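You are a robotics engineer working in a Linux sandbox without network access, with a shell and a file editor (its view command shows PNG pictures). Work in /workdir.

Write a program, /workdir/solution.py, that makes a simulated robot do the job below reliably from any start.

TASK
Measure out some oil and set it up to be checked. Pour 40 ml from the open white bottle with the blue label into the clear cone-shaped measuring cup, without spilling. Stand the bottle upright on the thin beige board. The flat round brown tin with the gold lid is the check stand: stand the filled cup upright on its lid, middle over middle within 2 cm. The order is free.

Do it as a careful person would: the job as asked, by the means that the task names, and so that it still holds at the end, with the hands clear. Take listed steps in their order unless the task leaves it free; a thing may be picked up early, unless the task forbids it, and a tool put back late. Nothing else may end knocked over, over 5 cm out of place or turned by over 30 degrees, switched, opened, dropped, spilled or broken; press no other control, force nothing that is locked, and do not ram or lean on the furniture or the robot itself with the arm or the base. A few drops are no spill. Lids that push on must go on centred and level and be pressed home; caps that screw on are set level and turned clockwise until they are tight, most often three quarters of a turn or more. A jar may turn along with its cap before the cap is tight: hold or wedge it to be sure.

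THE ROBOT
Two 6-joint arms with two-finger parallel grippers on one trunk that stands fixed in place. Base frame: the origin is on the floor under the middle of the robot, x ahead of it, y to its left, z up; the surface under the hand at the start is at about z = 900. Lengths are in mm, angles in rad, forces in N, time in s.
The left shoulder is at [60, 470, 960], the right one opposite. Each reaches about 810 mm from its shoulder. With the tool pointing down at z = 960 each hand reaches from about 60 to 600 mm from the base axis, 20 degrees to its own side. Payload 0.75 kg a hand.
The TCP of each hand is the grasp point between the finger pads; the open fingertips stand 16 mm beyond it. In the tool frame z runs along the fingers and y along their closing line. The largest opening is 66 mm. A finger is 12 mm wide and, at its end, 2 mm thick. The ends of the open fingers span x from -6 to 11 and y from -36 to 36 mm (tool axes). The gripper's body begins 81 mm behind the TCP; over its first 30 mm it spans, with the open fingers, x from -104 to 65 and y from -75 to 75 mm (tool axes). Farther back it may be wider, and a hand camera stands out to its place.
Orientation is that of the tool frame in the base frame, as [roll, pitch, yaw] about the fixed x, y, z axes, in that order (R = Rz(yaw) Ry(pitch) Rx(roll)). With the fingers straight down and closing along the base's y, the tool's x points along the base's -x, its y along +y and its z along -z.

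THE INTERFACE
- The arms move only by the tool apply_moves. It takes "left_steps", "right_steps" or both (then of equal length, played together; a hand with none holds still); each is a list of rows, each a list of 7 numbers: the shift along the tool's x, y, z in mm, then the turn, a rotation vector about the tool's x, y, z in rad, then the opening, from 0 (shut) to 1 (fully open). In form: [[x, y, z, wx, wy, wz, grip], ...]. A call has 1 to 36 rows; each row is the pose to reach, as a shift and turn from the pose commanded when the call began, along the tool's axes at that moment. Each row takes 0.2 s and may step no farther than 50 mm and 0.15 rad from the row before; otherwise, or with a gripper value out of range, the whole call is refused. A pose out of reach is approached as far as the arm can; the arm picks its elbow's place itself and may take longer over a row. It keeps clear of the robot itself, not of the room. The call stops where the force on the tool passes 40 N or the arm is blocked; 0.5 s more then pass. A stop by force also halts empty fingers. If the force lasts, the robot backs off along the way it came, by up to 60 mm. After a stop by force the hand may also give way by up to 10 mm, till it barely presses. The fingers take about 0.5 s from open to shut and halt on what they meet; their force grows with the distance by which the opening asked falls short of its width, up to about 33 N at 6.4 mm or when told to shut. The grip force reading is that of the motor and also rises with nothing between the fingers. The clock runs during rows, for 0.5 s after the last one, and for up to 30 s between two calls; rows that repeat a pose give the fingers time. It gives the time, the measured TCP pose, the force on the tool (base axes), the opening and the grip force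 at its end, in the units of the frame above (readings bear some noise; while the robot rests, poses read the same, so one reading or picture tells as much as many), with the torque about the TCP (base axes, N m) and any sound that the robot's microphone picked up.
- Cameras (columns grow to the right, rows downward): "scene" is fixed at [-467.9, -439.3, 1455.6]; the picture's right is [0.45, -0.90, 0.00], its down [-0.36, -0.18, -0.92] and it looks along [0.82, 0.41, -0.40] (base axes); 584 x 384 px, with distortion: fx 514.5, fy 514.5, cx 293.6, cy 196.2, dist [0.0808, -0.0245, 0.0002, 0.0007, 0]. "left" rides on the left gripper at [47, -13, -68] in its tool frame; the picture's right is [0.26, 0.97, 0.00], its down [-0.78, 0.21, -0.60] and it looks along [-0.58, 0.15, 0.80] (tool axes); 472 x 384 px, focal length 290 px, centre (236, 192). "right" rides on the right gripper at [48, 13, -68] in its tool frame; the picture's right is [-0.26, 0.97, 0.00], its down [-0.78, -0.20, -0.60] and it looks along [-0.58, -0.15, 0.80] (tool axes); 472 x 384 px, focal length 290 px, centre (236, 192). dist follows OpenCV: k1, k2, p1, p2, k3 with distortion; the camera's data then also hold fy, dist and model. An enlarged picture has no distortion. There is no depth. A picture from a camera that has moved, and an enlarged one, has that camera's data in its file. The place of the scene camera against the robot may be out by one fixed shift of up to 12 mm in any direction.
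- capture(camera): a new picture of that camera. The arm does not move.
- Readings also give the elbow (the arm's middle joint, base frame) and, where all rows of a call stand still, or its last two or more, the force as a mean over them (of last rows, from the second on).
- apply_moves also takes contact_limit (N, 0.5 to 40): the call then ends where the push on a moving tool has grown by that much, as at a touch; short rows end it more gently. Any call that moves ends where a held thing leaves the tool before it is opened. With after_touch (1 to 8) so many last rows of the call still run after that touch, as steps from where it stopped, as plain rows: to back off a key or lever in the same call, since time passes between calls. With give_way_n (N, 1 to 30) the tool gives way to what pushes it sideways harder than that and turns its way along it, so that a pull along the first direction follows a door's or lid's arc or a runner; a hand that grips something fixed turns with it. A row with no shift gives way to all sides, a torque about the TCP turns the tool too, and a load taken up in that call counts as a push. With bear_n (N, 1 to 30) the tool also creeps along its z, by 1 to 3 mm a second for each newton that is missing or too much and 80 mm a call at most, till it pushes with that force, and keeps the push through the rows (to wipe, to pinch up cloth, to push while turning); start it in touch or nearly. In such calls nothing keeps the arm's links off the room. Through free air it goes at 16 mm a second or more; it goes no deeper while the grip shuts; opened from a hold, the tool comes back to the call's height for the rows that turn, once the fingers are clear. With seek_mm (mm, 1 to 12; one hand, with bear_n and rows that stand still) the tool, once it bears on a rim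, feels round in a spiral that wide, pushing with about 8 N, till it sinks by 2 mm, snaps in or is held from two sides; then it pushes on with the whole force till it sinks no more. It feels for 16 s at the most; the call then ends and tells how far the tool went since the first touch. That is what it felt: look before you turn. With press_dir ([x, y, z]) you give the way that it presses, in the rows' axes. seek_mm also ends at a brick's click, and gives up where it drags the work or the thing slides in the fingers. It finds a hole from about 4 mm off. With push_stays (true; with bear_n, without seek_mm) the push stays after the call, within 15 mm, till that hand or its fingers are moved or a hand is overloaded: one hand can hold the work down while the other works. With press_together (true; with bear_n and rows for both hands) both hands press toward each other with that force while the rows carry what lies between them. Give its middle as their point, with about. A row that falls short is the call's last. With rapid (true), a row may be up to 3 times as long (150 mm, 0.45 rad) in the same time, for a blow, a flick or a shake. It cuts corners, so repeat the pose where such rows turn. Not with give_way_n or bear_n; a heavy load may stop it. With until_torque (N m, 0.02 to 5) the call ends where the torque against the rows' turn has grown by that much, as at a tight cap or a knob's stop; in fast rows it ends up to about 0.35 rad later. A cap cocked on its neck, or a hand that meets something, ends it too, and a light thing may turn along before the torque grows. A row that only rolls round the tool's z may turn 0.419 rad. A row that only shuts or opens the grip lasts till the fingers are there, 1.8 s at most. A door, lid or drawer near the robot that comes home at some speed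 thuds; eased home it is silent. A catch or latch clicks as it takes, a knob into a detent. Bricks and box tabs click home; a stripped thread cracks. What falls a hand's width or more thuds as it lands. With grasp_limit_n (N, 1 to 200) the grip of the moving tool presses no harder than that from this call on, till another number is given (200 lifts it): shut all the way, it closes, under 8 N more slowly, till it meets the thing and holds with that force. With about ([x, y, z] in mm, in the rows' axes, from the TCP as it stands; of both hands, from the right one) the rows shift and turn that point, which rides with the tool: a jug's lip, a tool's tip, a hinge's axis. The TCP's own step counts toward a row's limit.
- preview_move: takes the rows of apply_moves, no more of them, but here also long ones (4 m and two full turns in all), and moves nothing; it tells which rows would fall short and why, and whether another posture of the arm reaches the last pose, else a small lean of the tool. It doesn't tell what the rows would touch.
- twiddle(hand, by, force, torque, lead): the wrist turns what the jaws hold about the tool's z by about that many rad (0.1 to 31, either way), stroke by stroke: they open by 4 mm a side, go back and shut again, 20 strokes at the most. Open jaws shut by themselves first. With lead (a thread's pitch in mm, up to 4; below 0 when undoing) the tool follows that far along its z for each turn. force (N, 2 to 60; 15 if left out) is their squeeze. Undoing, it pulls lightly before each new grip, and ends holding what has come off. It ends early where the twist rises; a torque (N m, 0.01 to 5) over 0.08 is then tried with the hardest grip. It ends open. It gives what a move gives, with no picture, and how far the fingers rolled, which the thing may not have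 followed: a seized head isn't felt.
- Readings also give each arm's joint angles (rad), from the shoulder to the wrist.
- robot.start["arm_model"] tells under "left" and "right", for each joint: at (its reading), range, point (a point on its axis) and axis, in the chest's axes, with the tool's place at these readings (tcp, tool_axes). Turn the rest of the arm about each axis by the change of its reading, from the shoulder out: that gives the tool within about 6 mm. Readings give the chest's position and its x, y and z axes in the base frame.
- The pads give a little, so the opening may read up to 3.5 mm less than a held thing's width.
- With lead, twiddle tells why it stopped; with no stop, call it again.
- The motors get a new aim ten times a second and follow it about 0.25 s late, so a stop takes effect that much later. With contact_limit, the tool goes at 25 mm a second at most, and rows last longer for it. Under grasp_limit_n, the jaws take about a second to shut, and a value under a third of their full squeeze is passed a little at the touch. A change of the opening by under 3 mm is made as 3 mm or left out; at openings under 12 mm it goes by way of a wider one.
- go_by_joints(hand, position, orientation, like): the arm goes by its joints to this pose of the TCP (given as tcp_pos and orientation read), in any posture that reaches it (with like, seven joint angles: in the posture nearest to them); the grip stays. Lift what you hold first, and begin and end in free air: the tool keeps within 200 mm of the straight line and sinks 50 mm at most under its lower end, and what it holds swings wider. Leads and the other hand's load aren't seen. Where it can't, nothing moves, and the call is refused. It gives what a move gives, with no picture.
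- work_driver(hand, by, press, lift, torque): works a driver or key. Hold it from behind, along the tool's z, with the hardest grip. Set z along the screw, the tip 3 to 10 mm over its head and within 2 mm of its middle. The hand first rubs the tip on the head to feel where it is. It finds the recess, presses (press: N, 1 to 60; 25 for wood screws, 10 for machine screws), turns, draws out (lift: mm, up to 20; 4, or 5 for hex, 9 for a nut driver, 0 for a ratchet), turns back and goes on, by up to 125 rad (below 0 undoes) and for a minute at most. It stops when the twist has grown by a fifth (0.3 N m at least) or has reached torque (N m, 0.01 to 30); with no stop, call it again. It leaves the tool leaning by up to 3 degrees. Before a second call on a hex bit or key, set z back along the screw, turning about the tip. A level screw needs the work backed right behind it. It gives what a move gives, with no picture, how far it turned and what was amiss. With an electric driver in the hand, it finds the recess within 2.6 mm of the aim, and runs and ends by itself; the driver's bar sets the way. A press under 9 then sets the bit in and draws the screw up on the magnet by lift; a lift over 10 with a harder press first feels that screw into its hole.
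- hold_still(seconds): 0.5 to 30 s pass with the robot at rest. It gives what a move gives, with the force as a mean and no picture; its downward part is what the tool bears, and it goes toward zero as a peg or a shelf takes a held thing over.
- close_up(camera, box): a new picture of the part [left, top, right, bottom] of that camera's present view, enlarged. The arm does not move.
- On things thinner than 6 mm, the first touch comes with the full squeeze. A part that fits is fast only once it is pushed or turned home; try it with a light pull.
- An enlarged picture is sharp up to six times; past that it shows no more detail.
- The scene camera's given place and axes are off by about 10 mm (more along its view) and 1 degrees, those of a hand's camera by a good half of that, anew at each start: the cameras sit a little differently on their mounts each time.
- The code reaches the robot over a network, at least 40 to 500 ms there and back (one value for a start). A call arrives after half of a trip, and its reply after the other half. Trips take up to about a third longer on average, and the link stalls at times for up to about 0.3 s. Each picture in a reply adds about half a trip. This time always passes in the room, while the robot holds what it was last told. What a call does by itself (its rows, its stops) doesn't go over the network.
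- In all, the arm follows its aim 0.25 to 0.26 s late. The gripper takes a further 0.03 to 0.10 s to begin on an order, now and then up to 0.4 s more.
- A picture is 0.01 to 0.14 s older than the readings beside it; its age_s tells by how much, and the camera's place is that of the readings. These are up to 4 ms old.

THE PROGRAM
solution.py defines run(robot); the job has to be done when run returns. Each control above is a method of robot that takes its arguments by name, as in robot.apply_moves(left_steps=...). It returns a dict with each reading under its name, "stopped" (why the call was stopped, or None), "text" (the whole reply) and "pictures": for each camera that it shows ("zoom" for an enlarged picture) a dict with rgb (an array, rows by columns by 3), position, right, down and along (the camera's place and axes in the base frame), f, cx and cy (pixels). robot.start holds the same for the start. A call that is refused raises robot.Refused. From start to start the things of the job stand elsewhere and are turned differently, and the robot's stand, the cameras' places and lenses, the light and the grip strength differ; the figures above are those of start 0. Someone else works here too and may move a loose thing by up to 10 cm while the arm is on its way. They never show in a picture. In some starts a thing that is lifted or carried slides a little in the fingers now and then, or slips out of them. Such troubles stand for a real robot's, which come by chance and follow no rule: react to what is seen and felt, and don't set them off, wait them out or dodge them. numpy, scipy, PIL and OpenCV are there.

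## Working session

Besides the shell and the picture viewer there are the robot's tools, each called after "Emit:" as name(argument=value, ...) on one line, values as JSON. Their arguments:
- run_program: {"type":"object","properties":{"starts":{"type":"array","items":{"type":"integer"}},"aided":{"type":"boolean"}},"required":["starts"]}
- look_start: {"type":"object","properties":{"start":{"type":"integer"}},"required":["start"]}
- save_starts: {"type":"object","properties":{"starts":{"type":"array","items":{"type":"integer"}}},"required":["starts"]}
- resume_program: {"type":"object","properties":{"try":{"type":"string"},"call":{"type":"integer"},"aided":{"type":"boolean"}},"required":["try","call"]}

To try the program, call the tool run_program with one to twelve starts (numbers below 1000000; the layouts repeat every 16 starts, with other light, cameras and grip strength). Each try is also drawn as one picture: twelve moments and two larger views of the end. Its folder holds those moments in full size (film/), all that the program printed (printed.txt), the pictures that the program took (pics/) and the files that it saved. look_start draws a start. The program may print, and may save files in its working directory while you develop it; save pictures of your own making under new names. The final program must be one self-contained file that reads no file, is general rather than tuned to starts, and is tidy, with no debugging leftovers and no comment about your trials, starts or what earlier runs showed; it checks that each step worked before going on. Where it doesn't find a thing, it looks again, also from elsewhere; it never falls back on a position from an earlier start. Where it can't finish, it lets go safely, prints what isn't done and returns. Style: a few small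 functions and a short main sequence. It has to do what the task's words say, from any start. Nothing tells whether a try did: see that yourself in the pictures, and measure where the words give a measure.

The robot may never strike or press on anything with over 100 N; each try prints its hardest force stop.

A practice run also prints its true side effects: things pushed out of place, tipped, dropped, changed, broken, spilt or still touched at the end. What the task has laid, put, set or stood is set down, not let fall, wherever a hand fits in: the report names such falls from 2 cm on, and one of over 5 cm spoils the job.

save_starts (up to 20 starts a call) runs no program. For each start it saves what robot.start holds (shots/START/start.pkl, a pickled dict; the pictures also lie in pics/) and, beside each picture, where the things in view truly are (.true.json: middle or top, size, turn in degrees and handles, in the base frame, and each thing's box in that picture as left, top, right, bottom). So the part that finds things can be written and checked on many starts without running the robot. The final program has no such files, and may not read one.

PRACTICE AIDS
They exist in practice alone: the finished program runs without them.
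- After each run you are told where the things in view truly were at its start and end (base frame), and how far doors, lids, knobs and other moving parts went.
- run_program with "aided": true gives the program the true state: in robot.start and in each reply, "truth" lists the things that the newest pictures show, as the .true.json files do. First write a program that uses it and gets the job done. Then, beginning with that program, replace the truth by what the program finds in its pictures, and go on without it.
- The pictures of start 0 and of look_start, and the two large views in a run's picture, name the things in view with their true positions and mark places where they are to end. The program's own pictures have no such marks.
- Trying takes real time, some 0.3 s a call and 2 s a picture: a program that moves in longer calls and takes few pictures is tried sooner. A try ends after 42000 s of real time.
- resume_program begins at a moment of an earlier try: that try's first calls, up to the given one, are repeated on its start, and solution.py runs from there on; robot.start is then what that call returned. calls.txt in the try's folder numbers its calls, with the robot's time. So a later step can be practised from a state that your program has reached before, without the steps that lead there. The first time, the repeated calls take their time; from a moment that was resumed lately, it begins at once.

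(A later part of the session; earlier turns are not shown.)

```bash
cd /workdir; cat dev/parts/50_job.py
```

```text
# ---------------------------------------------------------------- finding things

last_seen = {}


def sight(hand, shape, near, reach, leeway=0.0):
    """The thing's pose, if the hand's camera shows it standing within reach of a point."""
    view = hand.look(near + shape.middle * UP, shape.size + 2 * reach)
    pose, share = match_cup(view, near, reach) if shape is CUP else match_standing(view, shape, near, reach)
    share -= max(abs(pose.foot[2] - near[2]) - 15 - reach / 5, 0) / 100
    if shape is CUP and length(pose.foot - last_seen.get(shape.name, 0)) < 15:
        share += 0.15  # oil may by now hide some of its marks
    if share > shape.sure - leeway:
        return hand.level(pose) if share > shape.sure and shape is not OIL else pose


def resight(hand, shape, reach):
    """The foot of a thing that should be near where it was last seen."""
    pose = sight(hand, shape, last_seen[shape.name], reach, leeway=0.1)
    if not pose:
        raise Trouble(f"the {shape.name} is no longer where it was")
    return pose.foot


def line_up(hand, shape, reach):
    """The same for the cup where no oil shows. From as low as the fingers, it only tells how far aside it is."""
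    foot = last_seen[shape.name]
    view = hand.look(foot + CUP.middle * UP, CUP.size + 40)
    across = polar(1, heading(foot - view.eye) + np.pi / 2)
    return foot + across * ((match_cup(view, foot, min(reach, 15))[0].foot - foot) @ across)


def guesses(hand, shape):
    """Where the thing may be: where it was last seen, then whatever a sweep outward from there shows."""
    spots = grid([400, 280, 520], steps(400, 200), [BENCH])
    first = last_seen.get(shape.name, spots[2])
    if shape.name in last_seen:
        yield first
    costs = length((spots - first) * [3, 1, 0]) + 0.5 * length(spots - hand.shoulder)
    for spot in [first, *(spot for spot in spots[costs.argsort()] if length(spot - first) > 50)]:
        place = hand.vantage(spot, 290, 300)
        if length((place[:3] - hand.other.pos) * FLAT) > 200:
            hand.go(place, speed=45, within=60)
            pose = sight(hand, shape, spot, 150, leeway=0.15)
            if pose:
                yield np.r_[pose.foot[:2], spot[2]]


def find(hand, shape):
    """The pose at the first guess that a closer look confirms."""
    for guess in guesses(hand, shape):
        hand.go(hand.vantage(guess, 240, 230), within=40)
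        pose = sight(hand, shape, guess, 45)
        if pose and shape is CUP:
            pose = hand.level(fit_rim(hand.look(along(pose, CUP.middle), CUP.size + 40), pose))
        if pose:
            last_seen[shape.name] = pose.foot
            return pose
    raise Trouble(f"the {shape.name} is not to be seen")


# ---------------------------------------------------------------- taking, carrying and setting down

Grasp = namedtuple("Grasp", "shape height pitch force sure guide", defaults=[resight])
Load = namedtuple("Load", "grasp pose width origin")  # the pose is in the tool's frame

BOTTLE_GRASP = Grasp(BOTTLE, height=80, pitch=0.2, force=35, sure=0.42)
CUP_GRASP = Grasp(OIL, height=39, pitch=0.95, force=16, sure=0.55)
HIDDEN_OIL_GRASP = CUP_GRASP._replace(guide=line_up)
EMPTY_CUP_GRASP = HIDDEN_OIL_GRASP._replace(shape=CUP)
POUR_REACH, CUP_REACH = 748.0, 720.0  # how far from its shoulder a hand can fill the cup, and take it
PADS = np.array([4.5, 0.0, 0.0])
RISE = np.array([0.0, 0.0, 1.0, 0.0, 0.0])


def held(hand):
    return Pose(hand.pos + hand.rot @ hand.load.pose.foot, hand.rot @ hand.load.pose.axes)


def in_tool(hand, pose):
    return Pose((pose.foot - hand.pos) @ hand.rot, hand.rot.T @ pose.axes)


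def bringing(hand, goal, height=0.0, roll=0.0):
    """The place at which the held thing's axis, at this height over its foot, comes to the goal."""
    foot, axes = hand.load.pose
    return hand.placing(foot + height * axes[:, 2], goal, hand.load.grasp.pitch, roll)


def check_hold(hand):
    """Make sure that the thing still sits well in the fingers. Note how, and the pitch that keeps it upright."""
    grasp, expected = hand.load.grasp, held(hand)
    feet = expected.foot + grid(steps(4, 2), steps(4, 2), steps(20, 2))
    pose, share = match(hand.look(), grasp.shape, [Pose(feet, expected.axes)], lean=0.08)
    pose = in_tool(hand, pose)
    unclear = share < grasp.sure - 0.03 * hand.doubts  # if new grips look no better, tags or glare are in the way
    hand.doubts += unclear
    if unclear or length((along(pose, grasp.height) - PADS) * [1, 0, 1]) > 13:
        raise Trouble(f"the {grasp.shape.name} has slipped")
    upright = np.arcsin(-pose.axes[2, 2])
    if abs(upright - grasp.pitch) > 0.14:
        grasp = grasp._replace(pitch=max(upright, 0.1))
    hand.load = hand.load._replace(pose=pose, grasp=grasp)


def take(hand, grasp):
    """Come up to the thing along the fingers, looking again on the way, grip it and lift it."""
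    foot = find(hand, grasp.shape).foot
    steepest = np.interp(hand.radius(foot), [640, 695], [1.0, 0.68])  # flatter fingers reach farther
    grasp = grasp._replace(pitch=min(grasp.pitch, steepest))
    for back in 110, 72, 48, 32, 16, 0:
        place = hand.backed(hand.placing(PADS, foot + grasp.height * UP, grasp.pitch), back)
        hand.go(place, speed=6 + back / 5, within=max(back / 8, 4.5))
        if back:
            foot = last_seen[grasp.shape.name] = grasp.guide(hand, grasp.shape, max(0.6 * back, 12))
    hand.squeeze(grasp.force)
    if hand.opening < 45:
        raise Trouble(f"the fingers missed the {grasp.shape.name}")
    hand.load = Load(grasp, in_tool(hand, Pose(foot, np.eye(3))), hand.opening, hand.pos)
    hand.go(hand.place + 40 * RISE, speed=10, within=10)
    if grasp.shape is not CUP:  # of the empty cup's hold, only the opening tells
        check_hold(hand)


def carry(hand, place):
    """Take the load there, rising first, and swinging the arm where it is drawn in the most."""
    if place[2] - hand.pos[2] > 20:
        drawn_in = hand.backed(hand.place, np.clip(hand.radius(hand.pos) - 620, 0, 40))
        hand.go(np.r_[drawn_in[:2], place[2], drawn_in[3:]], speed=15, within=12)
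    near, far = sorted((hand.pos, place[:3]), key=hand.radius)
    corner = hand.shoulder * FLAT + polar(hand.radius(near), hand.azimuth(far), max(near[2], far[2]))
    hand.go(np.r_[corner, place[3:]], speed=15, within=25)
    hand.go(place, speed=15, within=10)


def lower(hand):
    """Let the load down in short steps, until the hand no longer follows or slides on it. At first its joints stick."""
    slack, heights, width = 28 + max(hand.told[2] - hand.pos[2], 0), [hand.pos[2]] * 2, hand.opening
    while slack > 0 and heights[0] - heights[-1] < 100 and width - hand.opening < 0.8:
        hand.shift(-4 * RISE)
        heights.append(hand.pos[2])
        lately = heights[-3] - heights[-1]
        if lately < 0.9 and heights[0] - heights[-1] > 12:
            break
        slack = 7 if lately > 6.5 else slack - 4 + heights[-2] - heights[-1]
    hand.shift(8 * RISE)


def release(hand):
    """Open the fingers and take them clear. Empty ones open last: what has slipped out may lean on them."""
    hand.load = None
    if hand.opening > 15:
        hand.squeeze(None)
    hand.shift(12 * RISE)
    hand.go(hand.backed(hand.place, 75), speed=10, within=25)
    hand.go(hand.place + max(BENCH + 250 - hand.pos[2], 0) * RISE, within=25)
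    hand.squeeze(None)


def let_go(hand):
    """Put back whatever the hand still holds, and clear the bench."""
    troubles = Trouble, hand.robot.Refused
    with suppress(*troubles):
        if hand.load:
            home = hand.load.origin
            height = np.clip(length((home - hand.pos) * FLAT), 40, 65)
            carry(hand, np.r_[home + height * UP, hand.load.grasp.pitch, 0])
    with suppress(*troubles):
        if not hand.grip and hand.opening > 15:
            lower(hand)
    for _ in range(2):
        with suppress(*troubles):
            release(hand)
            hand.rest()
            break


def move_cup(hand, grasp, spot):
    """Stand the cup on the bench at this spot, or as near to it as the hand reaches."""
    take(hand, grasp)
    last_seen["cup"] = min(line(spot, last_seen["cup"], 10), key=lambda point: max(hand.radius(point), 640))
    hand.load = hand.load._replace(origin=bringing(hand, last_seen["cup"])[:3])
    let_go(hand)


def off_middle(watcher, shape, base, seat, gap=0.0):
    """The way from a thing to the middle of its base, given about that base's pose and how far the thing is above it."""
    near = along(seat, TOPS[base.name]) + gap * UP
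    view = watcher.look(near + shape.middle / 2 * UP, base.size + 20)
    wall = np.vstack(drawn(view, drum, seat, (54, 54), -2, TOPS[base.name] + 2, 1, False))  # a brown wall looks like oil
    pose, share = match_standing(copy(view).hide(wall), shape, near, 48)
    view.hide(np.vstack(drawn(view, drum, pose, (33, 33), 0, 2 * shape.middle, 1, True)))
    seat, base_share = match(view, base, [Pose(seat.foot + grid(steps(21, 7), steps(21, 7), [0]), seat.axes)])
    if min(share - shape.sure, base_share - base.sure) < -0.24:
        raise Trouble(f"the {shape.name} is not to be seen over the {base.name}")
    to_middle, ray = along(seat, TOPS[base.name]) - view.eye, pose.foot - view.eye
    return (to_middle - ray * (to_middle[2] + gap) / ray[2]) * FLAT


def watch(watcher, base):
    """Bring the hand's camera to bear on the base, and give the pose in which it shows that."""
    spot = last_seen[base.name] * FLAT + BENCH * UP
    for height in 260, 340, 200:
        watcher.go(watcher.vantage(spot, 300, height), speed=45, within=40)
        seat = sight(watcher, base, spot, 140, leeway=0.1)
        seat = seat and sight(watcher, base, seat.foot, 20, leeway=-0.1)
        if seat:
            return seat
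    raise Trouble(f"the {base.name} is no longer where it was")


def stand(hand, watcher, base, tolerance):
    """Stand the load on the middle of the base, as the other hand's camera shows the two."""
    shape, goal = hand.load.grasp.shape, last_seen[base.name] * FLAT + (BENCH + TOPS[base.name]) * UP
    carry(hand, bringing(hand, goal + 75 * UP))
    check_hold(hand)
    seat = watch(watcher, base)
    moved = (seat.foot - goal) * FLAT
    goal = goal + moved * max(1 - 35 / length(moved), 0)  # by less than that the two arms may simply disagree
    place = bringing(hand, goal + 25 * UP)
    hand.go(place, speed=10, within=10)
    miss = off_middle(watcher, shape, base, seat, gap=held(hand).foot[2] - goal[2])
    for _ in range(3):
        hand.go(place, speed=10, within=10)
        place = place + np.r_[miss, 0, 0]
        hand.go(place, speed=10, within=5)
        lower(hand)
        miss = off_middle(watcher, shape, base, seat)
        if length(miss) < 8:
            break
    if length(miss) < tolerance:
        last_seen[shape.name] = held(hand).foot
        release(hand)
        miss = off_middle(watcher, shape, base, seat)
    if length(miss) >= tolerance:
        raise Trouble(f"the {shape.name} is off the middle of the {base.name}")
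    print(f"The {shape.name} stands on the {base.name}, {length(miss):.0f} mm from its middle.")


# ---------------------------------------------------------------- pouring

DOSE = 40.0
TIP = np.radians([0.0, 0.0, 0.0, 0.0, -1.0])


def over(hand, cup):
    """The place from which the bottle's mouth tips over the middle of the cup."""
    return bringing(hand, cup.foot + 127 * UP, MOUTH + 2, -np.pi / 2) * [1, 1, 1, 1, 0]


def off_course(hand, view, cup, place, reach):
    """What has to be added to the place to pour from, by where the view shows the bottle's mouth."""
    ought = hand.pos + hand.axes(hand.place) @ along(hand.load.pose, MOUTH) + (over(hand, cup) - place)[:3]
    pose, share = match_neck(view, ought, held(hand).axes, reach)
    if share < NECK.sure:
        raise Trouble("the bottle's mouth is not to be seen")
    return np.r_[ought - along(pose, MOUTH), 0, 0]


class Gauge:
    """A hand's camera, kept on the cup and on the bottle's mouth above it."""

    def __init__(self, watcher):
        self.watcher = watcher
        self.cup = self.placed = find(watcher, CUP)
        self.first = self.look()
        self.volume = read_oil(self.first, self.cup)

    def look(self):
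        return self.watcher.look(self.cup.foot + 90 * UP, 200)

    def read(self):
        """Look again and give the oil in the cup in ml; gain is what has come since the last look."""
        self.view = self.look()
        if not self.volume:
            shift = cup_shift(self.view, self.first, self.placed)
            if length(shift) > 12:
                raise Trouble("the cup is no longer where it was")
            self.cup = Pose(self.placed.foot + shift, self.placed.axes)
        before, self.volume = self.volume, read_oil(self.view, self.cup)
        self.gain = max(self.volume - before, 0)
        return self.volume


def steer(hand, gauge, tip):
    """Tip on by this many degrees, keeping the mouth over the cup."""
    if hand.place[4] < -2.0:
        raise Trouble("no more oil comes")
    miss = off_course(hand, gauge.view, gauge.cup, hand.place, 15)
    hand.shift(tip * TIP + np.clip(0.6 * miss, -4, 4) * (length(miss) > 5))


def trickle(hand, gauge):
    """Tip on while the oil runs too slowly and back while it runs too fast, until most of the dose is in."""
    while gauge.read() + gauge.gain < DOSE - 12:
        steer(hand, gauge, max(0.75 - 0.16 * gauge.gain, -1) if gauge.volume else 1)
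    hand.shift(-6 * TIP)
    hand.robot.hold_still(seconds=3)
    gauge.read()


def top_up(hand, gauge):
    """Add the rest in dashes, reading the oil at rest after each."""
    tip = 0.0
    while gauge.volume < DOSE - 1:
        steer(hand, gauge, tip)
        hand.play([hand.told + degrees * TIP for degrees in (3, 6, 6, 6, 6, 6, 6, 3, 0)])
        hand.robot.hold_still(seconds=3)
        wanted = np.clip((DOSE - gauge.read()) / 2, 1.2, 3)
        tip = np.clip(0.4 * (wanted - gauge.gain) + 0.09 * gauge.gain, -1.5, 1)


def fetch_cup(hand, helper):
    """Have the cup moved to where the bottle first stood, while that waits on the board."""
    gap = last_seen.setdefault("gap", hand.load.origin * FLAT + BENCH * UP)
    stand(hand, helper, BOARD, tolerance=22)
    move_cup(helper, EMPTY_CUP_GRASP, gap)
    take(hand, BOTTLE_GRASP)


def pour(hand, watcher):
    """Bring the bottle's mouth over the cup, by sight from the side, and fill that up to the dose."""
    for _ in range(2):
        gauge = Gauge(watcher)
        if hand.radius(gauge.cup.foot) > POUR_REACH:
            fetch_cup(hand, watcher)
            gauge = Gauge(watcher)
        cup = gauge.cup
        place = over(hand, cup)
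        aside = np.r_[turn(hand.azimuth(cup.foot) * UP) @ [-40, -80, hand.load.origin[2] + 65 - place[2]], 0, 0]
        beside = place + aside
        carry(hand, beside)
    check_hold(hand)
    try:
        hand.go(beside + 42 * TIP, speed=15, within=10)
        for now, then, reach in (1, 0.35, 60), (0.35, 0, 30):
            view = watcher.look(cup.foot + 170 * UP + now * aside[:3], 150 + 2 * reach)
            place = place + off_course(hand, view, cup, place, reach)
            hand.go(place + then * aside + 48 * TIP, speed=10)
        trickle(hand, gauge)
        top_up(hand, gauge)
    finally:
        hand.shift(hand.backed(hand.told, 24) - hand.told + (np.degrees(hand.told[4]) + 40) * TIP + 29 * RISE, speed=15)
        hand.go(beside + 10 * RISE, speed=15, within=15)
    return gauge.volume


# ---------------------------------------------------------------- the job

def measure_out(left, right):
    """pour 40 ml of oil into the cup"""
    left.rest()
    right.rest()
    find(right, BOARD)
    find(left, CUP)
    take(right, BOTTLE_GRASP)
    print(f"The cup holds {pour(right, left):.0f} ml.")


def stand_bottle(left, right):
    """stand the bottle on the board"""
    if not right.load:
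        find(right, BOARD)
        take(right, BOTTLE_GRASP)
    stand(right, left, BOARD, tolerance=22)


def stand_cup(left, right):
    """stand the cup on the tin"""
    tin = find(left, TIN).foot
    if left.radius(last_seen["cup"]) > CUP_REACH:
        left.rest()
        move_cup(right, CUP_GRASP, (2 * last_seen["cup"] + tin) / 3)
    close_by_tin = 60 < length(last_seen["cup"] - tin) < 112
    take(left, HIDDEN_OIL_GRASP if close_by_tin else CUP_GRASP)
    stand(left, right, TIN, tolerance=15)


def attempt(step, left, right):
    """Try the step, clearing the hands after each trouble. Tells whether it got done."""
    for _ in range(8):
        try:
            step(left, right)
            return True
        except (Trouble, left.robot.Refused) as trouble:
            print(f"Trouble: {trouble}.")
            for hand in (right, left) if left.load else (left, right):
                let_go(hand)
    return False


def run(robot):
    last_seen.clear()
    left, right = Hand(robot, "left"), Hand(robot, "right")
    left.other, right.other = right, left
    to_do = [measure_out, stand_bottle, stand_cup]
    while to_do and attempt(to_do[0], left, right):
        del to_do[0]
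    for step in to_do:
        print(f"Not done: {step.__doc__}.")
```

```bash
cd /workdir; cat dev/parts/10_vision.py dev/parts/40_hand.py
```

```text
"""Pour 40 ml of oil into the measuring cup, stand the bottle on the board and the cup on the tin.

The right hand handles the bottle. The left hand's camera watches the pour; then that hand carries the cup.
Things are found by matching their known shapes in the hands' pictures. Lengths are in mm, angles in rad.
"""
from collections import namedtuple
from contextlib import suppress
from copy import copy

import cv2
import numpy as np
from scipy.ndimage import maximum_filter
from scipy.optimize import least_squares
from scipy.spatial.transform import Rotation

BENCH = 900.0
UP = np.array([0.0, 0.0, 1.0])
FLAT = np.array([1.0, 1.0, 0.0])

Pose = namedtuple("Pose", "foot axes")


class Trouble(Exception):
    """A step did not work out."""


# ---------------------------------------------------------------- geometry

def turn(vector):
    return Rotation.from_rotvec(vector).as_matrix()


def length(v):
    return np.linalg.norm(v, axis=-1)


def unit(v):
    return v / length(v)[..., None]


def heading(v):
    return np.arctan2(v[..., 1], v[..., 0])


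def polar(radius, angle, z=0.0):
    return np.stack(np.broadcast_arrays(radius * np.cos(angle), radius * np.sin(angle), z), axis=-1)


def line(a, b, n):
    return np.linspace(a, b, n + 1, axis=-2)


def arc(radius, z, first, last, n=16):
    return polar(radius, np.linspace(first, last, n + 1, axis=-1), z)


def grid(*axes):
    return np.stack(np.meshgrid(*axes, indexing="ij"), axis=-1).reshape(-1, len(axes)).astype(float)


def steps(reach, step):
    return np.arange(-reach, reach + step / 2, step)


def facing(eye, radius):
    """The angles between which the eye sees an upright cylinder's wall."""
    half = np.arccos(np.minimum(radius / length(eye[..., :2]), 1))
    return heading(eye) - half, heading(eye) + half


# ---------------------------------------------------------------- pictures

def disk(size):
    return cv2.getStructuringElement(cv2.MORPH_ELLIPSE, (int(size) // 2 * 2 + 1,) * 2)


class View:
    """A picture with its camera. What is hidden, as by the fingers, reads as NaN."""

    def __init__(self, picture, eye, axes, hidden=(), balance=1.0):
        self.eye, self.axes, self.f = eye, axes, picture["f"]
        self.centre = np.array([picture["cx"], picture["cy"]])
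        self.rgb = rgb = cv2.GaussianBlur(np.float32(picture["rgb"] * balance), (0, 0), 0.7)
        self.light = np.log(rgb.mean(axis=2) + 10)
        red, green, blue = np.log(np.moveaxis(rgb, 2, 0) + 25)
        self.warm, self.red, self.yellow = red - blue, red - green, green - blue
        self.shown = np.ones(rgb.shape[:2], bool)
        for polygon in hidden:
            self.hide(polygon)

    def hide(self, polygon):
        mask = cv2.fillPoly(np.zeros(self.shown.shape, np.uint8), [np.int32(self.project(polygon))], 1)
        self.shown = self.shown & (cv2.dilate(mask, np.ones((5, 5), np.uint8)) == 0)
        return self

    def project(self, points):
        q = (points - self.eye) @ self.axes.T
        return self.centre + self.f * q[..., :2] / np.maximum(q[..., 2:], 1.0)

    def scale(self, point):
        """Pixels to the mm at this point."""
        return self.f / max((point - self.eye) @ self.axes[2], 30.0)

    def sample(self, channel, pixels):
        image = np.where(self.shown, channel, np.nan).astype(np.float32)
        rows = np.float32(pixels - 0.5).reshape(-1, *pixels.shape[-2:])
        values = [cv2.remap(image, part, None, cv2.INTER_LINEAR, borderValue=np.nan)
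                  for part in np.array_split(rows, 1 + len(rows) // 30000)]
        return np.concatenate(values).reshape(pixels.shape[:-1])

    def excess(self, channel, points):
        """The mean of the channel over the first half of the points, less that over the second half."""
        on, off = np.split(self.sample(channel, self.project(points)), 2, axis=-1)
        return np.nan_to_num(on - off).mean(axis=-1)

    def trace(self, curves):
        """Middles of the curves' segments in the picture, and their normals (to the left of the way)."""
        ends = [self.project(curve) for curve in curves]
        middle = np.concatenate([e[..., 1:, :] + e[..., :-1, :] for e in ends], axis=-2) / 2
        way = unit(np.concatenate([np.diff(e, axis=-2) for e in ends], axis=-2) + 1e-9)
        return middle, way[..., ::-1] * [1, -1]

    def contrast(self, channels, curves, gap, strong):
        """From -1 to 1: how clearly each curve's channel is higher on its left, gap pixels to each side."""
        rises = []
        for channel, curve in zip(channels, curves):
            middle, normal = self.trace([curve])
            rises.append(self.sample(channel, middle + gap * normal) - self.sample(channel, middle - gap * normal))
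        return np.clip(np.nan_to_num(np.concatenate(rises, axis=-1)) / strong, -1, 1).mean(axis=-1)

    def edges(self, channel, curve, reach):
        """The steepest rise across each segment of the curve, within reach: where it is, and how high."""
        middle, normal = self.trace([curve])
        offsets = steps(np.ceil(reach) + 1.5, 0.5)
        profile = self.sample(channel, middle[:, None] + normal[:, None] * offsets[:, None])
        rise = np.nan_to_num(profile[:, 6:] - profile[:, :-6])
        offsets, top = offsets[3:-3], rise.max(axis=1)
        near = np.abs(offsets - offsets[rise.argmax(axis=1), None]) <= 1.5
        crest = np.maximum(rise - 0.5 * top[:, None], 0) * near + 1e-9
        return middle + normal * (crest @ offsets / crest.sum(axis=1))[:, None], top


def fit_edges(view, channels, outline, spread, strong, reach, close=1.5):
    """Bend the curves outline(x) onto edges that have their channel's higher value on the left.

    x starts at zero and is held there by spread. Returns x and the share of the outline in view that lies on an edge."""
    x = np.zeros(len(spread))
    for span in np.maximum(reach * np.array([1, 0.6, 0.3, 0.1]), 2):
        found = [view.edges(channel, curve, span) for channel, curve in zip(channels, outline(x))]
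        edge, rise = map(np.concatenate, zip(*found))
        weight, normal = np.clip(rise / strong, 0, 1), view.trace(outline(x))[1]

        def misses(x):
            return ((view.trace(outline(x))[0] - edge) * normal).sum(axis=1)

        def residuals(x):
            return np.r_[weight * np.arcsinh(2 * misses(x)), x / spread]

        x = least_squares(residuals, x, x_scale=spread, max_nfev=10).x
    in_view = np.isfinite(view.sample(view.light, view.trace(outline(x))[0]))
    return x, np.mean((weight > 0.5) & (np.abs(misses(x)) < close)) / max(in_view.mean(), 0.6)


# ---------------------------------------------------------------- the hands
# A place is [x, y, z, pitch, roll]: the fingers always point away from the shoulder, which keeps the wrist calm.

# Outline of an open finger (tool frame): along one edge to the tip, across the tip, back along the other edge.
FINGER = np.array([[17.8, 48.5, -20], [10.6, 32.8, 16], [0.4, 32.7, 16], [-11.7, 35.7, -20]])
WHOLE_FINGER = np.vstack([1.9 * FINGER[0] - 0.9 * FINGER[1], FINGER[1:3], 2.2 * FINGER[3] - 1.2 * FINGER[2], [-20, 70, -50]])


def aim(azimuth, pitch, roll=0.0):
    """Tool axes with the fingers along azimuth and pitched down, then rolled about them."""
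    z, y = polar(np.cos(pitch), azimuth, -np.sin(pitch)), polar(1, azimuth + np.pi / 2)
    return np.column_stack([np.cross(y, z), y, z]) @ turn(roll * UP)


def camera_pose(picture):
    u, _, v = np.linalg.svd([picture["right"], picture["down"], picture["along"]])
    return np.array(picture["position"], float), u @ v


class Hand:
    def __init__(self, robot, side):
        self.robot, self.side, self.grip, self.skew = robot, side, 1.0, np.eye(3)
        start = robot.start
        self.shoulder = np.array(start["chest position"]) + start["arm_model"][side]["point"][1]
        self.read(start)
        self.told = self.place
        self.load, self.other, self.doubts = None, None, 0
        self.whole = start["pictures"][side]
        eye, axes = camera_pose(self.whole)
        self.given_mount = self.mount = (eye - self.pos) @ self.rot, axes @ self.rot
        rgb = self.whole["rgb"] + 5.0
        self.balance = np.median(rgb.mean(axis=2, keepdims=True) / rgb, axis=(0, 1))
        self.calibrate(self.whole)

    def read(self, reply):
        self.pos = np.array(reply[self.side + "_tcp_pos"], float)
        self.read_rot = Rotation.from_euler("xyz", reply[self.side + "_orientation"]).as_matrix()
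        self.opening, self.joints = reply[self.side + "_opening"], np.array(reply[self.side + "_joint angles"])

    @property
    def rot(self):
        """The tool's axes: as read, put right by what the camera has seen of upright things."""
        roll = turn(self.place_with(self.read_rot)[4] * UP)
        return self.read_rot @ roll.T @ self.skew @ roll

    @property
    def place(self):
        return self.place_with(self.rot)

    def place_with(self, rot):
        level = aim(self.azimuth(self.pos), 0).T @ rot
        return np.r_[self.pos, np.arctan2(level[0, 2], level[2, 2]), np.arctan2(level[1, 0], level[1, 1])]

    def level(self, pose):
        """Take a thing that has been seen standing as the vertical. Returns its pose, put right."""
        right = np.cross(pose.axes[:, 2], UP)
        self.skew = self.skew @ turn(right @ self.rot)
        return Pose(self.pos + turn(right) @ (pose.foot - self.pos), turn(right) @ pose.axes)

    def azimuth(self, point):
        return heading(point[:3] - self.shoulder)

    def radius(self, point):
        return length((point[:3] - self.shoulder) * FLAT)

    def axes(self, place):
        return aim(self.azimuth(place), *place[3:])

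    def play(self, way, tries=3, **options):
        """Command these places, one a row. With the elbow nearly straight, mere friction can make a stop by force."""
        axes = self.axes(self.told)
        rows = [[*((place - self.told)[:3] @ axes), *Rotation.from_matrix(axes.T @ self.axes(place)).as_rotvec(),
                 self.grip] for place in way]
        reply = self.robot.apply_moves(**{self.side + "_steps": np.array(rows).tolist()}, **options)
        self.read(reply)
        if "force" in (reply["stopped"] or "") and self.joints[3] < 1 and tries > 1:
            self.told = self.place_with(self.read_rot)
            self.play(line(self.told, way[-1], min(len(way) + 3, 36))[1:], tries - 1, **options)
        elif not self.arrived(reply, way[-1]):
            if self.load or length((way[-1] - self.place) * [1, 1, 1, 100, 100]) > 30:
                self.swing(way[-1])

    def swing(self, place):
        """Go by the joints, which also takes the wrist through its dead point."""
        orientation = Rotation.from_matrix(self.axes(place)).as_euler("xyz")
        self.arrived(self.robot.go_by_joints(hand=self.side, position=place[:3].tolist(), orientation=orientation.tolist(),
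                                             like=(self.joints * [1, 1, 1, 1, 0, 1, 0]).tolist()), place)

    def arrived(self, reply, place):
        """Take in a move's reply. Tells whether the arm could follow to the place."""
        self.read(reply)
        followed = not reply["stopped"] and "out of reach" not in reply["text"]
        self.told = place if followed else self.place_with(self.read_rot)
        if self.load and abs(self.opening - self.load.width) > 6:
            name, self.load = self.load.grasp.shape.name, None
            raise Trouble(f"the {name} has slipped out of the fingers")
        if reply["stopped"]:
            raise Trouble(f"the {self.side} arm {reply['stopped']}")
        return followed

    def shift(self, change, speed=30.0):
        """Change the commanded place along a straight line; speed is in mm a row."""
        goal = self.told + change
        turns = Rotation.from_matrix([self.axes(place) for place in line(self.told, goal, 20)])
        angle = 20 * (turns[:-1].inv() * turns[1:]).magnitude().max()
        rows = int(np.ceil(max(length(change[:3]) / speed, angle / min(speed / 200, 0.13), 1)))
        for part in np.array_split(line(self.told, goal, rows)[1:], 1 + rows // 37):
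            self.play(part)

    def go(self, place, speed=30.0, within=6.0):
        """Move, and make up for what the soft joints leave undone; a miss to the side counts threefold."""
        for _ in range(6):
            self.shift(place - self.place, speed)
            if length((place[:3] - self.pos) @ aim(self.azimuth(place), 0) * [1, 3, 1]) < within:
                return
        if length(place[:3] - self.pos) > within + 25:
            raise Trouble(f"the {self.side} hand does not get to its place")

    def rest(self):
        self.swing(np.r_[self.shoulder[:2] + [250, 0], BENCH + 280, 1.2, 0])

    def squeeze(self, force):
        """Shut the fingers with this force; with none, open them."""
        self.grip = float(not force)
        self.play([self.told], grasp_limit_n=force or 200)

    def backed(self, place, distance):
        """The place this far back on a gentle slope, or as far as the arm folds."""
        distance = np.clip(self.radius(place) - 205, 0, distance)
        return place + np.r_[polar(-distance, self.azimuth(place), distance / 4), 0, 0]

    def placing(self, point, goal, pitch, roll=0.0):
        """The place at which this point of the tool's frame comes to the goal."""
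        place = np.r_[goal, pitch, roll]
        for _ in range(3):
            place[:3] = goal - self.axes(place) @ point
        return place

    def view_of(self, picture):
        """The picture as a View, with the camera's mount as the fingers showed it."""
        eye, axes = camera_pose(picture)
        self.read_rot = axes.T @ self.given_mount[1]
        self.pos = eye - self.read_rot @ self.given_mount[0]
        hidden = [self.pos + polygon @ self.rot.T for polygon in self.fingers if self.grip == 1]
        return View(picture, self.pos + self.rot @ self.mount[0], self.mount[1] @ self.rot.T, hidden, self.balance)

    def look(self, at=None, across=None):
        """A new view; with a point and a size in mm, an enlarged one of that part."""
        if at is None:
            return self.view_of(self.robot.capture(camera=self.side)["pictures"][self.side])
        whole = self.whole
        q = self.mount[1] @ ((at - self.pos) @ self.rot - self.mount[0])
        size = np.array(whole["rgb"].shape[1::-1], float)
        half = size / 2 * np.clip(across * whole["f"] / max(q[2], 1) / size[1], 0.2, 1)
        middle = np.clip([whole["cx"], whole["cy"]] + whole["f"] * q[:2] / max(q[2], 1), half, size - half)
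        box = [int(round(v)) for v in (*(middle - half), *(middle + half))]
        return self.view_of(self.robot.close_up(camera=self.side, box=box)["pictures"]["zoom"])

    def vantage(self, point, away, height):
        """The place from which the camera, this far away and this high, sees a spot just under the fingertips."""
        reach, way = self.radius(point), self.azimuth(point)
        radius = np.clip(reach - away, 120, 455)
        pitch = min(np.arctan2(height, reach - radius) + 0.37, np.pi / 2)
        return self.placing(self.mount[0] * [1, 0, 1], self.shoulder * FLAT + polar(radius, way, BENCH + height), pitch)

    def calibrate(self, picture):
        """Find how the camera really sits on the gripper, from the outline of the open fingers."""
        eye, axes = self.given_mount
        view = View(picture, eye, axes)
        edges = [line(a, b, n) for finger in (FINGER[::-1], FINGER * [1, -1, 1])
                 for a, b, n in zip(finger, finger[1:], (12, 5, 12))]
        shifts = grid(steps(18, 2), steps(14, 2), steps(15, 5))
        eye_shift = shifts[view.contrast([view.light] * 6, [edge - shifts[:, None] for edge in edges], 4, 0.5).argmax()]
        x, _ = fit_edges(view, [view.light] * 6,
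                         lambda x: [(edge - eye - eye_shift - x[:3]) @ turn(x[3:]) + eye for edge in edges],
                         np.array([5, 5, 5, 0.006, 0.006, 0.006]), 0.4, 10)
        self.mount = eye + eye_shift + x[:3], axes @ turn(x[3:]).T
        self.fingers = [WHOLE_FINGER, WHOLE_FINGER * [1, -1, 1]]
```

```bash
cd /workdir; cat dev/parts/30_cup.py; cat dev/t_force.py dev/spy.py dev/build.sh; cat dev/botall.py; ls dev; ls tries 2>/dev/null | tail -30
```

```text
# ---------------------------------------------------------------- the clear cup and its oil

CUP = Shape("cup", None, None, middle=38, size=115, step=None, strong=None, sure=0.6)
TICKS = np.array([11.8, 21.9, 31.6, 40.6, 49.3, 57.6, 65.6])  # heights of 25, 50 ... 175 ml
RIM = 75.0


def cup_radius(z):
    return 27.7 + 0.0707 * z


def cup_marks():
    """Points on the ticks and then between them; the same for the three number tags."""
    angles, heights = np.r_[grid([-0.61, -0.44, -0.26], TICKS), grid([-0.09], TICKS[1::2])].T
    ticks = [polar(cup_radius(heights + above), angles, heights + above) for above in (0, 4.4)]
    across, heights, side = grid([3, 6, 9, 12], TICKS[1::2], [-1, 1]).T
    tags = [np.c_[cup_radius(heights) + 0.4, across, heights + side * away] for away in (0.8, 7)]
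    return np.vstack(ticks), np.vstack(tags)


def cup_outline(eye, inward):
    """Points along the cup's two sides and then round its foot, this far inside its outline."""
    first, last = facing(eye, 30)
    z = np.linspace(6, 72, 12)
    sides = [polar(cup_radius(z) - inward, angle[..., None], z) for angle in (first, last)]
    return np.concatenate([*sides, arc(cup_radius(0) - inward, inward / 2, first + 0.3, last - 0.3, 15)], axis=-2)


def cup_cues(view, scale):
    """Maps of thin dark lines, of print and of wider dark bands, each from 0 to 1."""
    def cue(image, kind, size, strong):
        return np.minimum(cv2.morphologyEx(image, kind, disk(size)) / strong, 1)

    return (cue(view.light, cv2.MORPH_BLACKHAT, max(2.6 * scale, 5), 0.2),
            cue(view.light, cv2.MORPH_GRADIENT, max(2 * scale, 3), 0.5),
            cue(cv2.GaussianBlur(view.light, (0, 0), 0.6 * scale), cv2.MORPH_BLACKHAT, 8 * scale, 0.08))


def climb(score, starts, spread):
    """Improve each start by ever smaller trial steps. Returns the best one and its score."""
    draw = np.random.default_rng(0).normal
    for shrink in 0.75 ** np.arange(10):
        trials = starts[:, None] + shrink * np.r_[[0 * spread[0]], draw(size=(120, len(spread))) @ spread]
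        scores = score(trials.reshape(-1, len(spread))).reshape(len(starts), -1)
        starts = trials[np.arange(len(starts)), scores.argmax(axis=1)]
    return starts[scores.max(axis=1).argmax()], scores.max()


def match_cup(view, near, reach):
    """The pose that best explains ticks, tags and sides within reach of a point, and a score (about 1 if clear)."""
    middle = CUP.middle * UP
    ray = near + middle - view.eye
    across = polar(1, heading(ray) + np.pi / 2)
    lines, lettering, bands = cup_cues(view, view.scale(near + middle))
    ticks, tags = cup_marks()

    def marks(at, axes):
        return (view.excess(lines, at[:, None] + (ticks - middle) @ axes)
                + view.excess(lettering, at[:, None] + (tags - middle) @ axes))

    def glass(at, axes):
        outside, band, inside = (view.project(at[:, None] + (cup_outline(view.eye - at, inward) - middle) @ axes)
                                 for inward in (-3, 2.2, 8))
        dark = view.sample(bands, band) - (view.sample(bands, outside) + view.sample(bands, inside)) / 2
        shade = (view.sample(view.light, outside) - view.sample(view.light, inside)) / 0.09
        slightly_shaded = shade / (1 + shade ** 4) ** 0.75 / 0.6
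        return np.nan_to_num(dark[:, :24]).mean(axis=1) + np.nan_to_num(slightly_shaded).mean(axis=1)

    def score(x):
        lean = turn(x[:, 3:] * FLAT).swapaxes(1, 2)
        doubt = ((x[:, 2] - near[2] - CUP.middle) / 9) ** 2 + (length(x[:, 3:5]) / 0.04) ** 2
        return marks(x[:, :3], turn(-x[:, 3:] * UP) @ lean) + glass(x[:, :3], lean) - 0.02 * doubt

    far, wide, yaws = steps(reach, 1.4), steps(reach, 2.5), np.radians(np.arange(0, 360, 10))
    spots = near + middle + grid(far, wide, [0]) @ turn(-heading(ray) * UP)
    scores = np.tile(glass(spots, np.eye(3)), (len(yaws), 1))
    likely = np.argsort(-scores[0])[:1500]
    scores[:, likely] += [marks(spots[likely], turn(-yaw * UP)) for yaw in yaws]
    cube = scores.reshape(len(yaws), len(far), len(wide))
    peaks = np.flatnonzero(cube == maximum_filter(cube, 5))
    which, where = np.divmod(peaks[np.argsort(-scores.flat[peaks])[:24]], len(spots))
    spread = np.diag([0, 0, 0, 0.015, 0.015, 0.07])
    spread[:3, :3] = 0.035 * ray, 1.5 * across, np.cross(unit(ray), across)
    x, best = climb(score, np.c_[spots[where], np.outer(yaws[which], UP)], spread)
    axes = turn(x[3:] * FLAT) @ turn(x[3:] * UP)
    return Pose(x[:3] - axes @ middle, axes), best / 2.4


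def fit_rim(view, cup):
    """The cup's pose, put right by the thin bright line of its rim if that is clear. It tells the distance best."""
    top = along(cup, RIM)
    ridge = np.minimum(cv2.morphologyEx(view.light, cv2.MORPH_TOPHAT, disk(2.5 * view.scale(top))) / 0.05, 1)
    rings = np.vstack([arc(32 + out, 0, 0, 6.2, 63) for out in (0, 0, -2.5, 2.5)])
    ray = unit(top - view.eye)
    across = unit(np.cross(ray, UP))

    def placed(x):
        axes = turn(x[..., 3:] @ [across, np.cross(UP, across)]) @ cup.axes
        return top + x[..., :3] @ [ray, across, np.cross(ray, across)], axes

    def score(x):
        at, axes = placed(x)
        doubt = length(x / [20, 3, 5, 0.06, 0.03]) ** 2
        return view.excess(ridge, at[:, None] + rings @ axes.swapaxes(1, 2)) - 0.012 * doubt

    tries = grid(steps(35, 7), steps(4, 1), steps(8, 1), steps(0.09, 0.03), [0])
    x, best = climb(score, tries[np.argsort(-score(tries))[:8]], np.diag([3, 0.5, 0.5, 0.012, 0.012]))
    at, axes = placed(x)
    return Pose(at - RIM * axes[:, 2], axes) if best > 0.17 else cup


def read_oil(view, cup):
    """The oil's volume in ml. Seen from above, its level looks 1.1 mm higher than against the ticks."""
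    channels, gap = [view.yellow] * 4 + [view.red], 1.8 * view.scale(cup.foot)
    tries = grid(steps(6, 2), steps(7.5, 1.5), steps(15, 15), np.arange(1.5, 36, 1))
    feet = cup.foot + tries[:, :3] @ [*view.axes[:2], unit(cup.foot - view.eye)]
    scores = view.contrast(channels, drawn(view, oil_outline, Pose(feet, cup.axes), tries[:, 3:]), gap, 0.15)
    if scores.max() < 0.25:
        return 0.0
    cup, level = Pose(feet[scores.argmax()], cup.axes), tries[scores.argmax(), 3]
    x, _ = fit_edges(view, channels, lambda x: drawn(view, oil_outline, nudged(cup, x, OIL.middle), level + x[6]),
                     np.array([8, 8, 8, 0.03, 0.03, 0.01, 3]), 0.1, 1.5 * gap)
    return float(np.interp(level + x[6], np.r_[OIL_FLOOR, TICKS + 1.1], 25 * np.arange(8)))


def cup_detail(view, cup, margin):
    """The fine dark lines in and round the cup, drawn at 0.7 mm to the pixel."""
    across, down = steps(30 + margin, 0.7), steps(42 + margin, 0.7)
    pixels = view.project(along(cup, CUP.middle) + grid(across, down) @ view.axes[:2]).reshape(len(across), -1, 2)
    patch = cv2.GaussianBlur(np.nan_to_num(view.sample(view.light, pixels), nan=4.5), (0, 0), 0.8)
    return np.clip(cv2.medianBlur(patch, 5) - patch, -0.1, 0.1)


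def cup_shift(view, earlier, cup):
    """How far across the picture the cup has gone since an earlier view."""
    likeness = cv2.matchTemplate(cup_detail(view, cup, 35), cup_detail(earlier, cup, 0), cv2.TM_CCOEFF_NORMED)
    return 0.7 * (np.array(cv2.minMaxLoc(likeness)[3][::-1]) - len(likeness) // 2) @ view.axes[:2]

# ---- development only: force the rare ways
_move = move_cup
def move_cup(hand, grasp, spot):
    global POUR_REACH, CUP_REACH
    if hand.side == 'right': spot = last_seen['tin'] + 100 * unit(last_seen['cup'] - last_seen['tin'])
    _move(hand, grasp, spot); POUR_REACH, CUP_REACH = 748.0, 720.0; print('MOVED', last_seen['cup'].round())
_run0 = run
def run(robot):
    global POUR_REACH, CUP_REACH
    T = {t['name']: t for t in robot.start.get('truth', [])}
    y = T['measuring cup']['centre'][1] if 'measuring cup' in T else 0
    POUR_REACH, CUP_REACH = (500.0, 720.0) if y > 10 else (748.0, 560.0)
    _run0(robot)


# ---- development only: record everything
import pickle as _pk, sys as _sys, traceback as _tb, time as _time
_NAMES = {'bottle': 'oil bottle', 'cup': 'measuring cup', 'neck': 'oil bottle', 'board': 'batch board', 'tin': 'wax tin'}
def _stack():
    f, out = _sys._getframe(1), []
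    while f:
        n = f.f_code.co_name
        if n == 'run': break
        if n not in ('f', 'w', 'play', 'shift', 'look', '_stack', '<genexpr>', 'resight', 'attempt', '__init__', 'guesses', 'read'): out.append(n)
        f = f.f_back
    return '/'.join(out[::-1])
class Spy:
    def __init__(s, robot):
        s.r, s.start, s.Refused, s.log = robot, robot.start, robot.Refused, []
        s.log.append(dict(call='start', tag='', kw={}, r=robot.start))
        s.truth = {t['name']: t for t in robot.start.get('truth', [])}
        s.t = 0
    def __getattr__(s, n):
        def f(**kw):
            r = getattr(s.r, n)(**kw)
            s.log.append(dict(call=n, tag=_stack(), kw=kw, r={k: v for k, v in r.items() if k != 'text' or r['stopped'] or n == 'go_by_joints' or 'out of reach' in v}))
            s.truth.update({t['name']: t for t in r.get('truth', [])}); s.t = r.get('t', s.t)
            return r
        return f
    def save(s):
        _pk.dump(s.log, open('log.pkl', 'wb'))
    def foot(s, n):
        t = s.truth.get(_NAMES[n])
        return np.array([*t['centre'][:2], t['foot_top_z'][0]]) if t else np.full(3, np.nan)
_job = run
def run(robot):
    np.set_printoptions(precision=1, suppress=True, linewidth=170)
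    spy = Spy(robot); G = globals()
    out = open('detail.txt', 'w')
    def print(*a, file=out): __builtins__['print'](*a, file=file) if isinstance(__builtins__, dict) else __builtins__.print(*a, file=file)
    G['print'] = lambda *a: (print(len(spy.log) - 1, *a), print(len(spy.log) - 1, *a, file=_sys.stdout))
    def wrap(name, show):
        g = G[name]
        def w(*a, **k):
            r = g(*a, **k); show(r, *a, **k); return r
        G[name] = w
    def note(shape, r):
        spy.log[-1].setdefault('fits', []).append((shape, tuple(r[0]), r[1]))
        print(f'{len(spy.log)-1:3d} {spy.t:6.1f}', spy.log[-1]['tag'], shape, f'{r[1]:.2f}', r[0].foot, 'err', r[0].foot - spy.foot(shape), f'tilt {np.degrees(np.arccos(min(r[0].axes[2, 2], 1))):.1f}')
    wrap('match', lambda r, view, shape, *a, **k: shape is NECK or note(shape.name, r))
    wrap('match_neck', lambda r, *a, **k: note('neck', r))
    wrap('fit_rim', lambda r, view, cup: note('cup', (r, float(r is not cup))))
    wrap('match_cup', lambda r, *a, **k: note('cup', r))
    def oil(r, view, cup):
        spy.log[-1]['oil'] = (r, tuple(cup), tuple(cup))
        m = [e for e in spy.log if 'right_joint angles' in e['r']][-1]['r']
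        print(f'{len(spy.log)-1:3d} {spy.t:6.1f} oil {r:.1f}', cup.foot, 'q7 %.1f' % np.degrees(m['right_joint angles'][-1]))
    wrap('read_oil', oil)
    def om(r, watcher, shape, base, seat, gap=0):
        print(f'{len(spy.log)-1:3d} {spy.t:6.1f} MISS', shape.name, r[:2], 'true', (spy.foot(base.name) - spy.foot(shape.name))[:2], f'gap {gap:.0f}')
    wrap('off_middle', om)
    def oc(r, hand, view, cup, place, reach):
        spy.log[-1]['miss'] = r
        print(f'{len(spy.log)-1:3d} {spy.t:6.1f} COURSE', r[:3], 'roll %.1f' % np.degrees(hand.place[4]))
    wrap('off_course', oc)
    _arr = Hand.arrived
    def w(self, reply, place):
        try: return _arr(self, reply, place)
        finally:
            spy.log[-1]['told'] = self.told.copy()
            if 'out of reach' in reply['text']: G['print']('SHORT', spy.log[-1]['tag'], [l[:130] for l in reply['text'].splitlines() if 'out of reach' in l])
    Hand.arrived = w
    _view = Hand.view_of
    def w(self, picture):
        spy.log[-1]['skew'] = self.skew.copy(); return _view(self, picture)
    Hand.view_of = w
    try:
        _job(spy)
    except Exception:
        _tb.print_exc(file=_sys.stdout)
    finally:
        spy.save(); out.close()
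#!/bin/bash
cd /workdir; cat dev/parts/*.py > dev/sol.py; cat dev/sol.py "$@" > solution.py
from tools import *
out=[]
for d in sorted(glob.glob('/workdir/runs/02[0124-9]_start*')+glob.glob('/workdir/runs/03*_start*')):
    n=d.split('/')[-1]; R=Run(n); prev=None
    for i,e in enumerate(R.log):
        f=e.get('fits',[])
        if not(f and f[0][0]=='bottle') or (n=='025_start50' and i>221) or (n=='024_start12' and i>130) or (n=='026_start49' and i>220): continue
        pic,v,T=R.at(i); h=R.hand; p=Pose(*f[0][1]); t=T['oil bottle']
        if n<'026': p=Pose(p.foot-4*p.axes[:,2],p.axes)
        out.append(dict(run=n,i=i,tag=e['tag'],V=(pic,v.eye,v.axes,[h.pos+q@h.rot.T for q in h.fingers if h.grip==1],h.balance),fit=p,share=f[0][2],true=np.array(t['centre'])-79*UP,tcp=h.pos.copy(),rot=h.rot.copy(),prev=prev))
        prev=p
pickle.dump(out,open('botall.pkl','wb')); print(len(out))
30_cup_old.py
base.py
blind.py
boardvar.py
botall.pkl
botall.py
botshow.py
botvar.pkl
botvar.py
build.sh
cal_extra.json
capchk.py
clear.py
cupchk.py
cupdet.py
cupeval.py
cupfit.py
cupnear.py
cupnear2.py
cupov.py
cupset.pkl
cupset.py
cupx.pkl
depth.pkl
depth.py
depth_old.pkl
det.sh
e1.py
e10.py
e2.py
e3.py
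e4.py
e5.py
e6.py
e7.py
e8.py
e9.py
e_1.py
e_2.py
e_3.py
e_sing.py
e_spill.py
edit1.py
fingerfit.py
fingerfit2.py
flow.py
forces.py
genall.pkl
genall.py
genvar.pkl
genvar.py
grid.py
holds.py
holds2.py
jumps.py
low.py
lowall.pkl
lowall.py
lows.py
m0.png
m1.png
m2.png
m3.png
mideval.py
midset.pkl
midset.py
midshow.py
missall.pkl
missall.py
missvar.py
montage.py
mounts.pkl
moves.py
neckall.pkl
neckall.py
neckvar.py
oilall.pkl
oilall.py
oilcal.py
oilcal2.py
oilcal_lib.py
oilcmp.py
oils.py
oilseq.py
oilset.pkl
oilset.py
oilvar.py
oilworst.py
ov.py
parts
parts_020
parts_025
parts_027
parts_031
parts_034
parts_036
pours.py
rel.py
rimeval.py
rimfit.py
shares.py
show.py
slips.py
sol.py
sol_016.py
solution_036_final.py
spy.py
t.py
t1.py
t2.py
t3.py
t_force.py
t_spill.py
t_swing.py
takes.py
tools.py
v.png
v2.png
```

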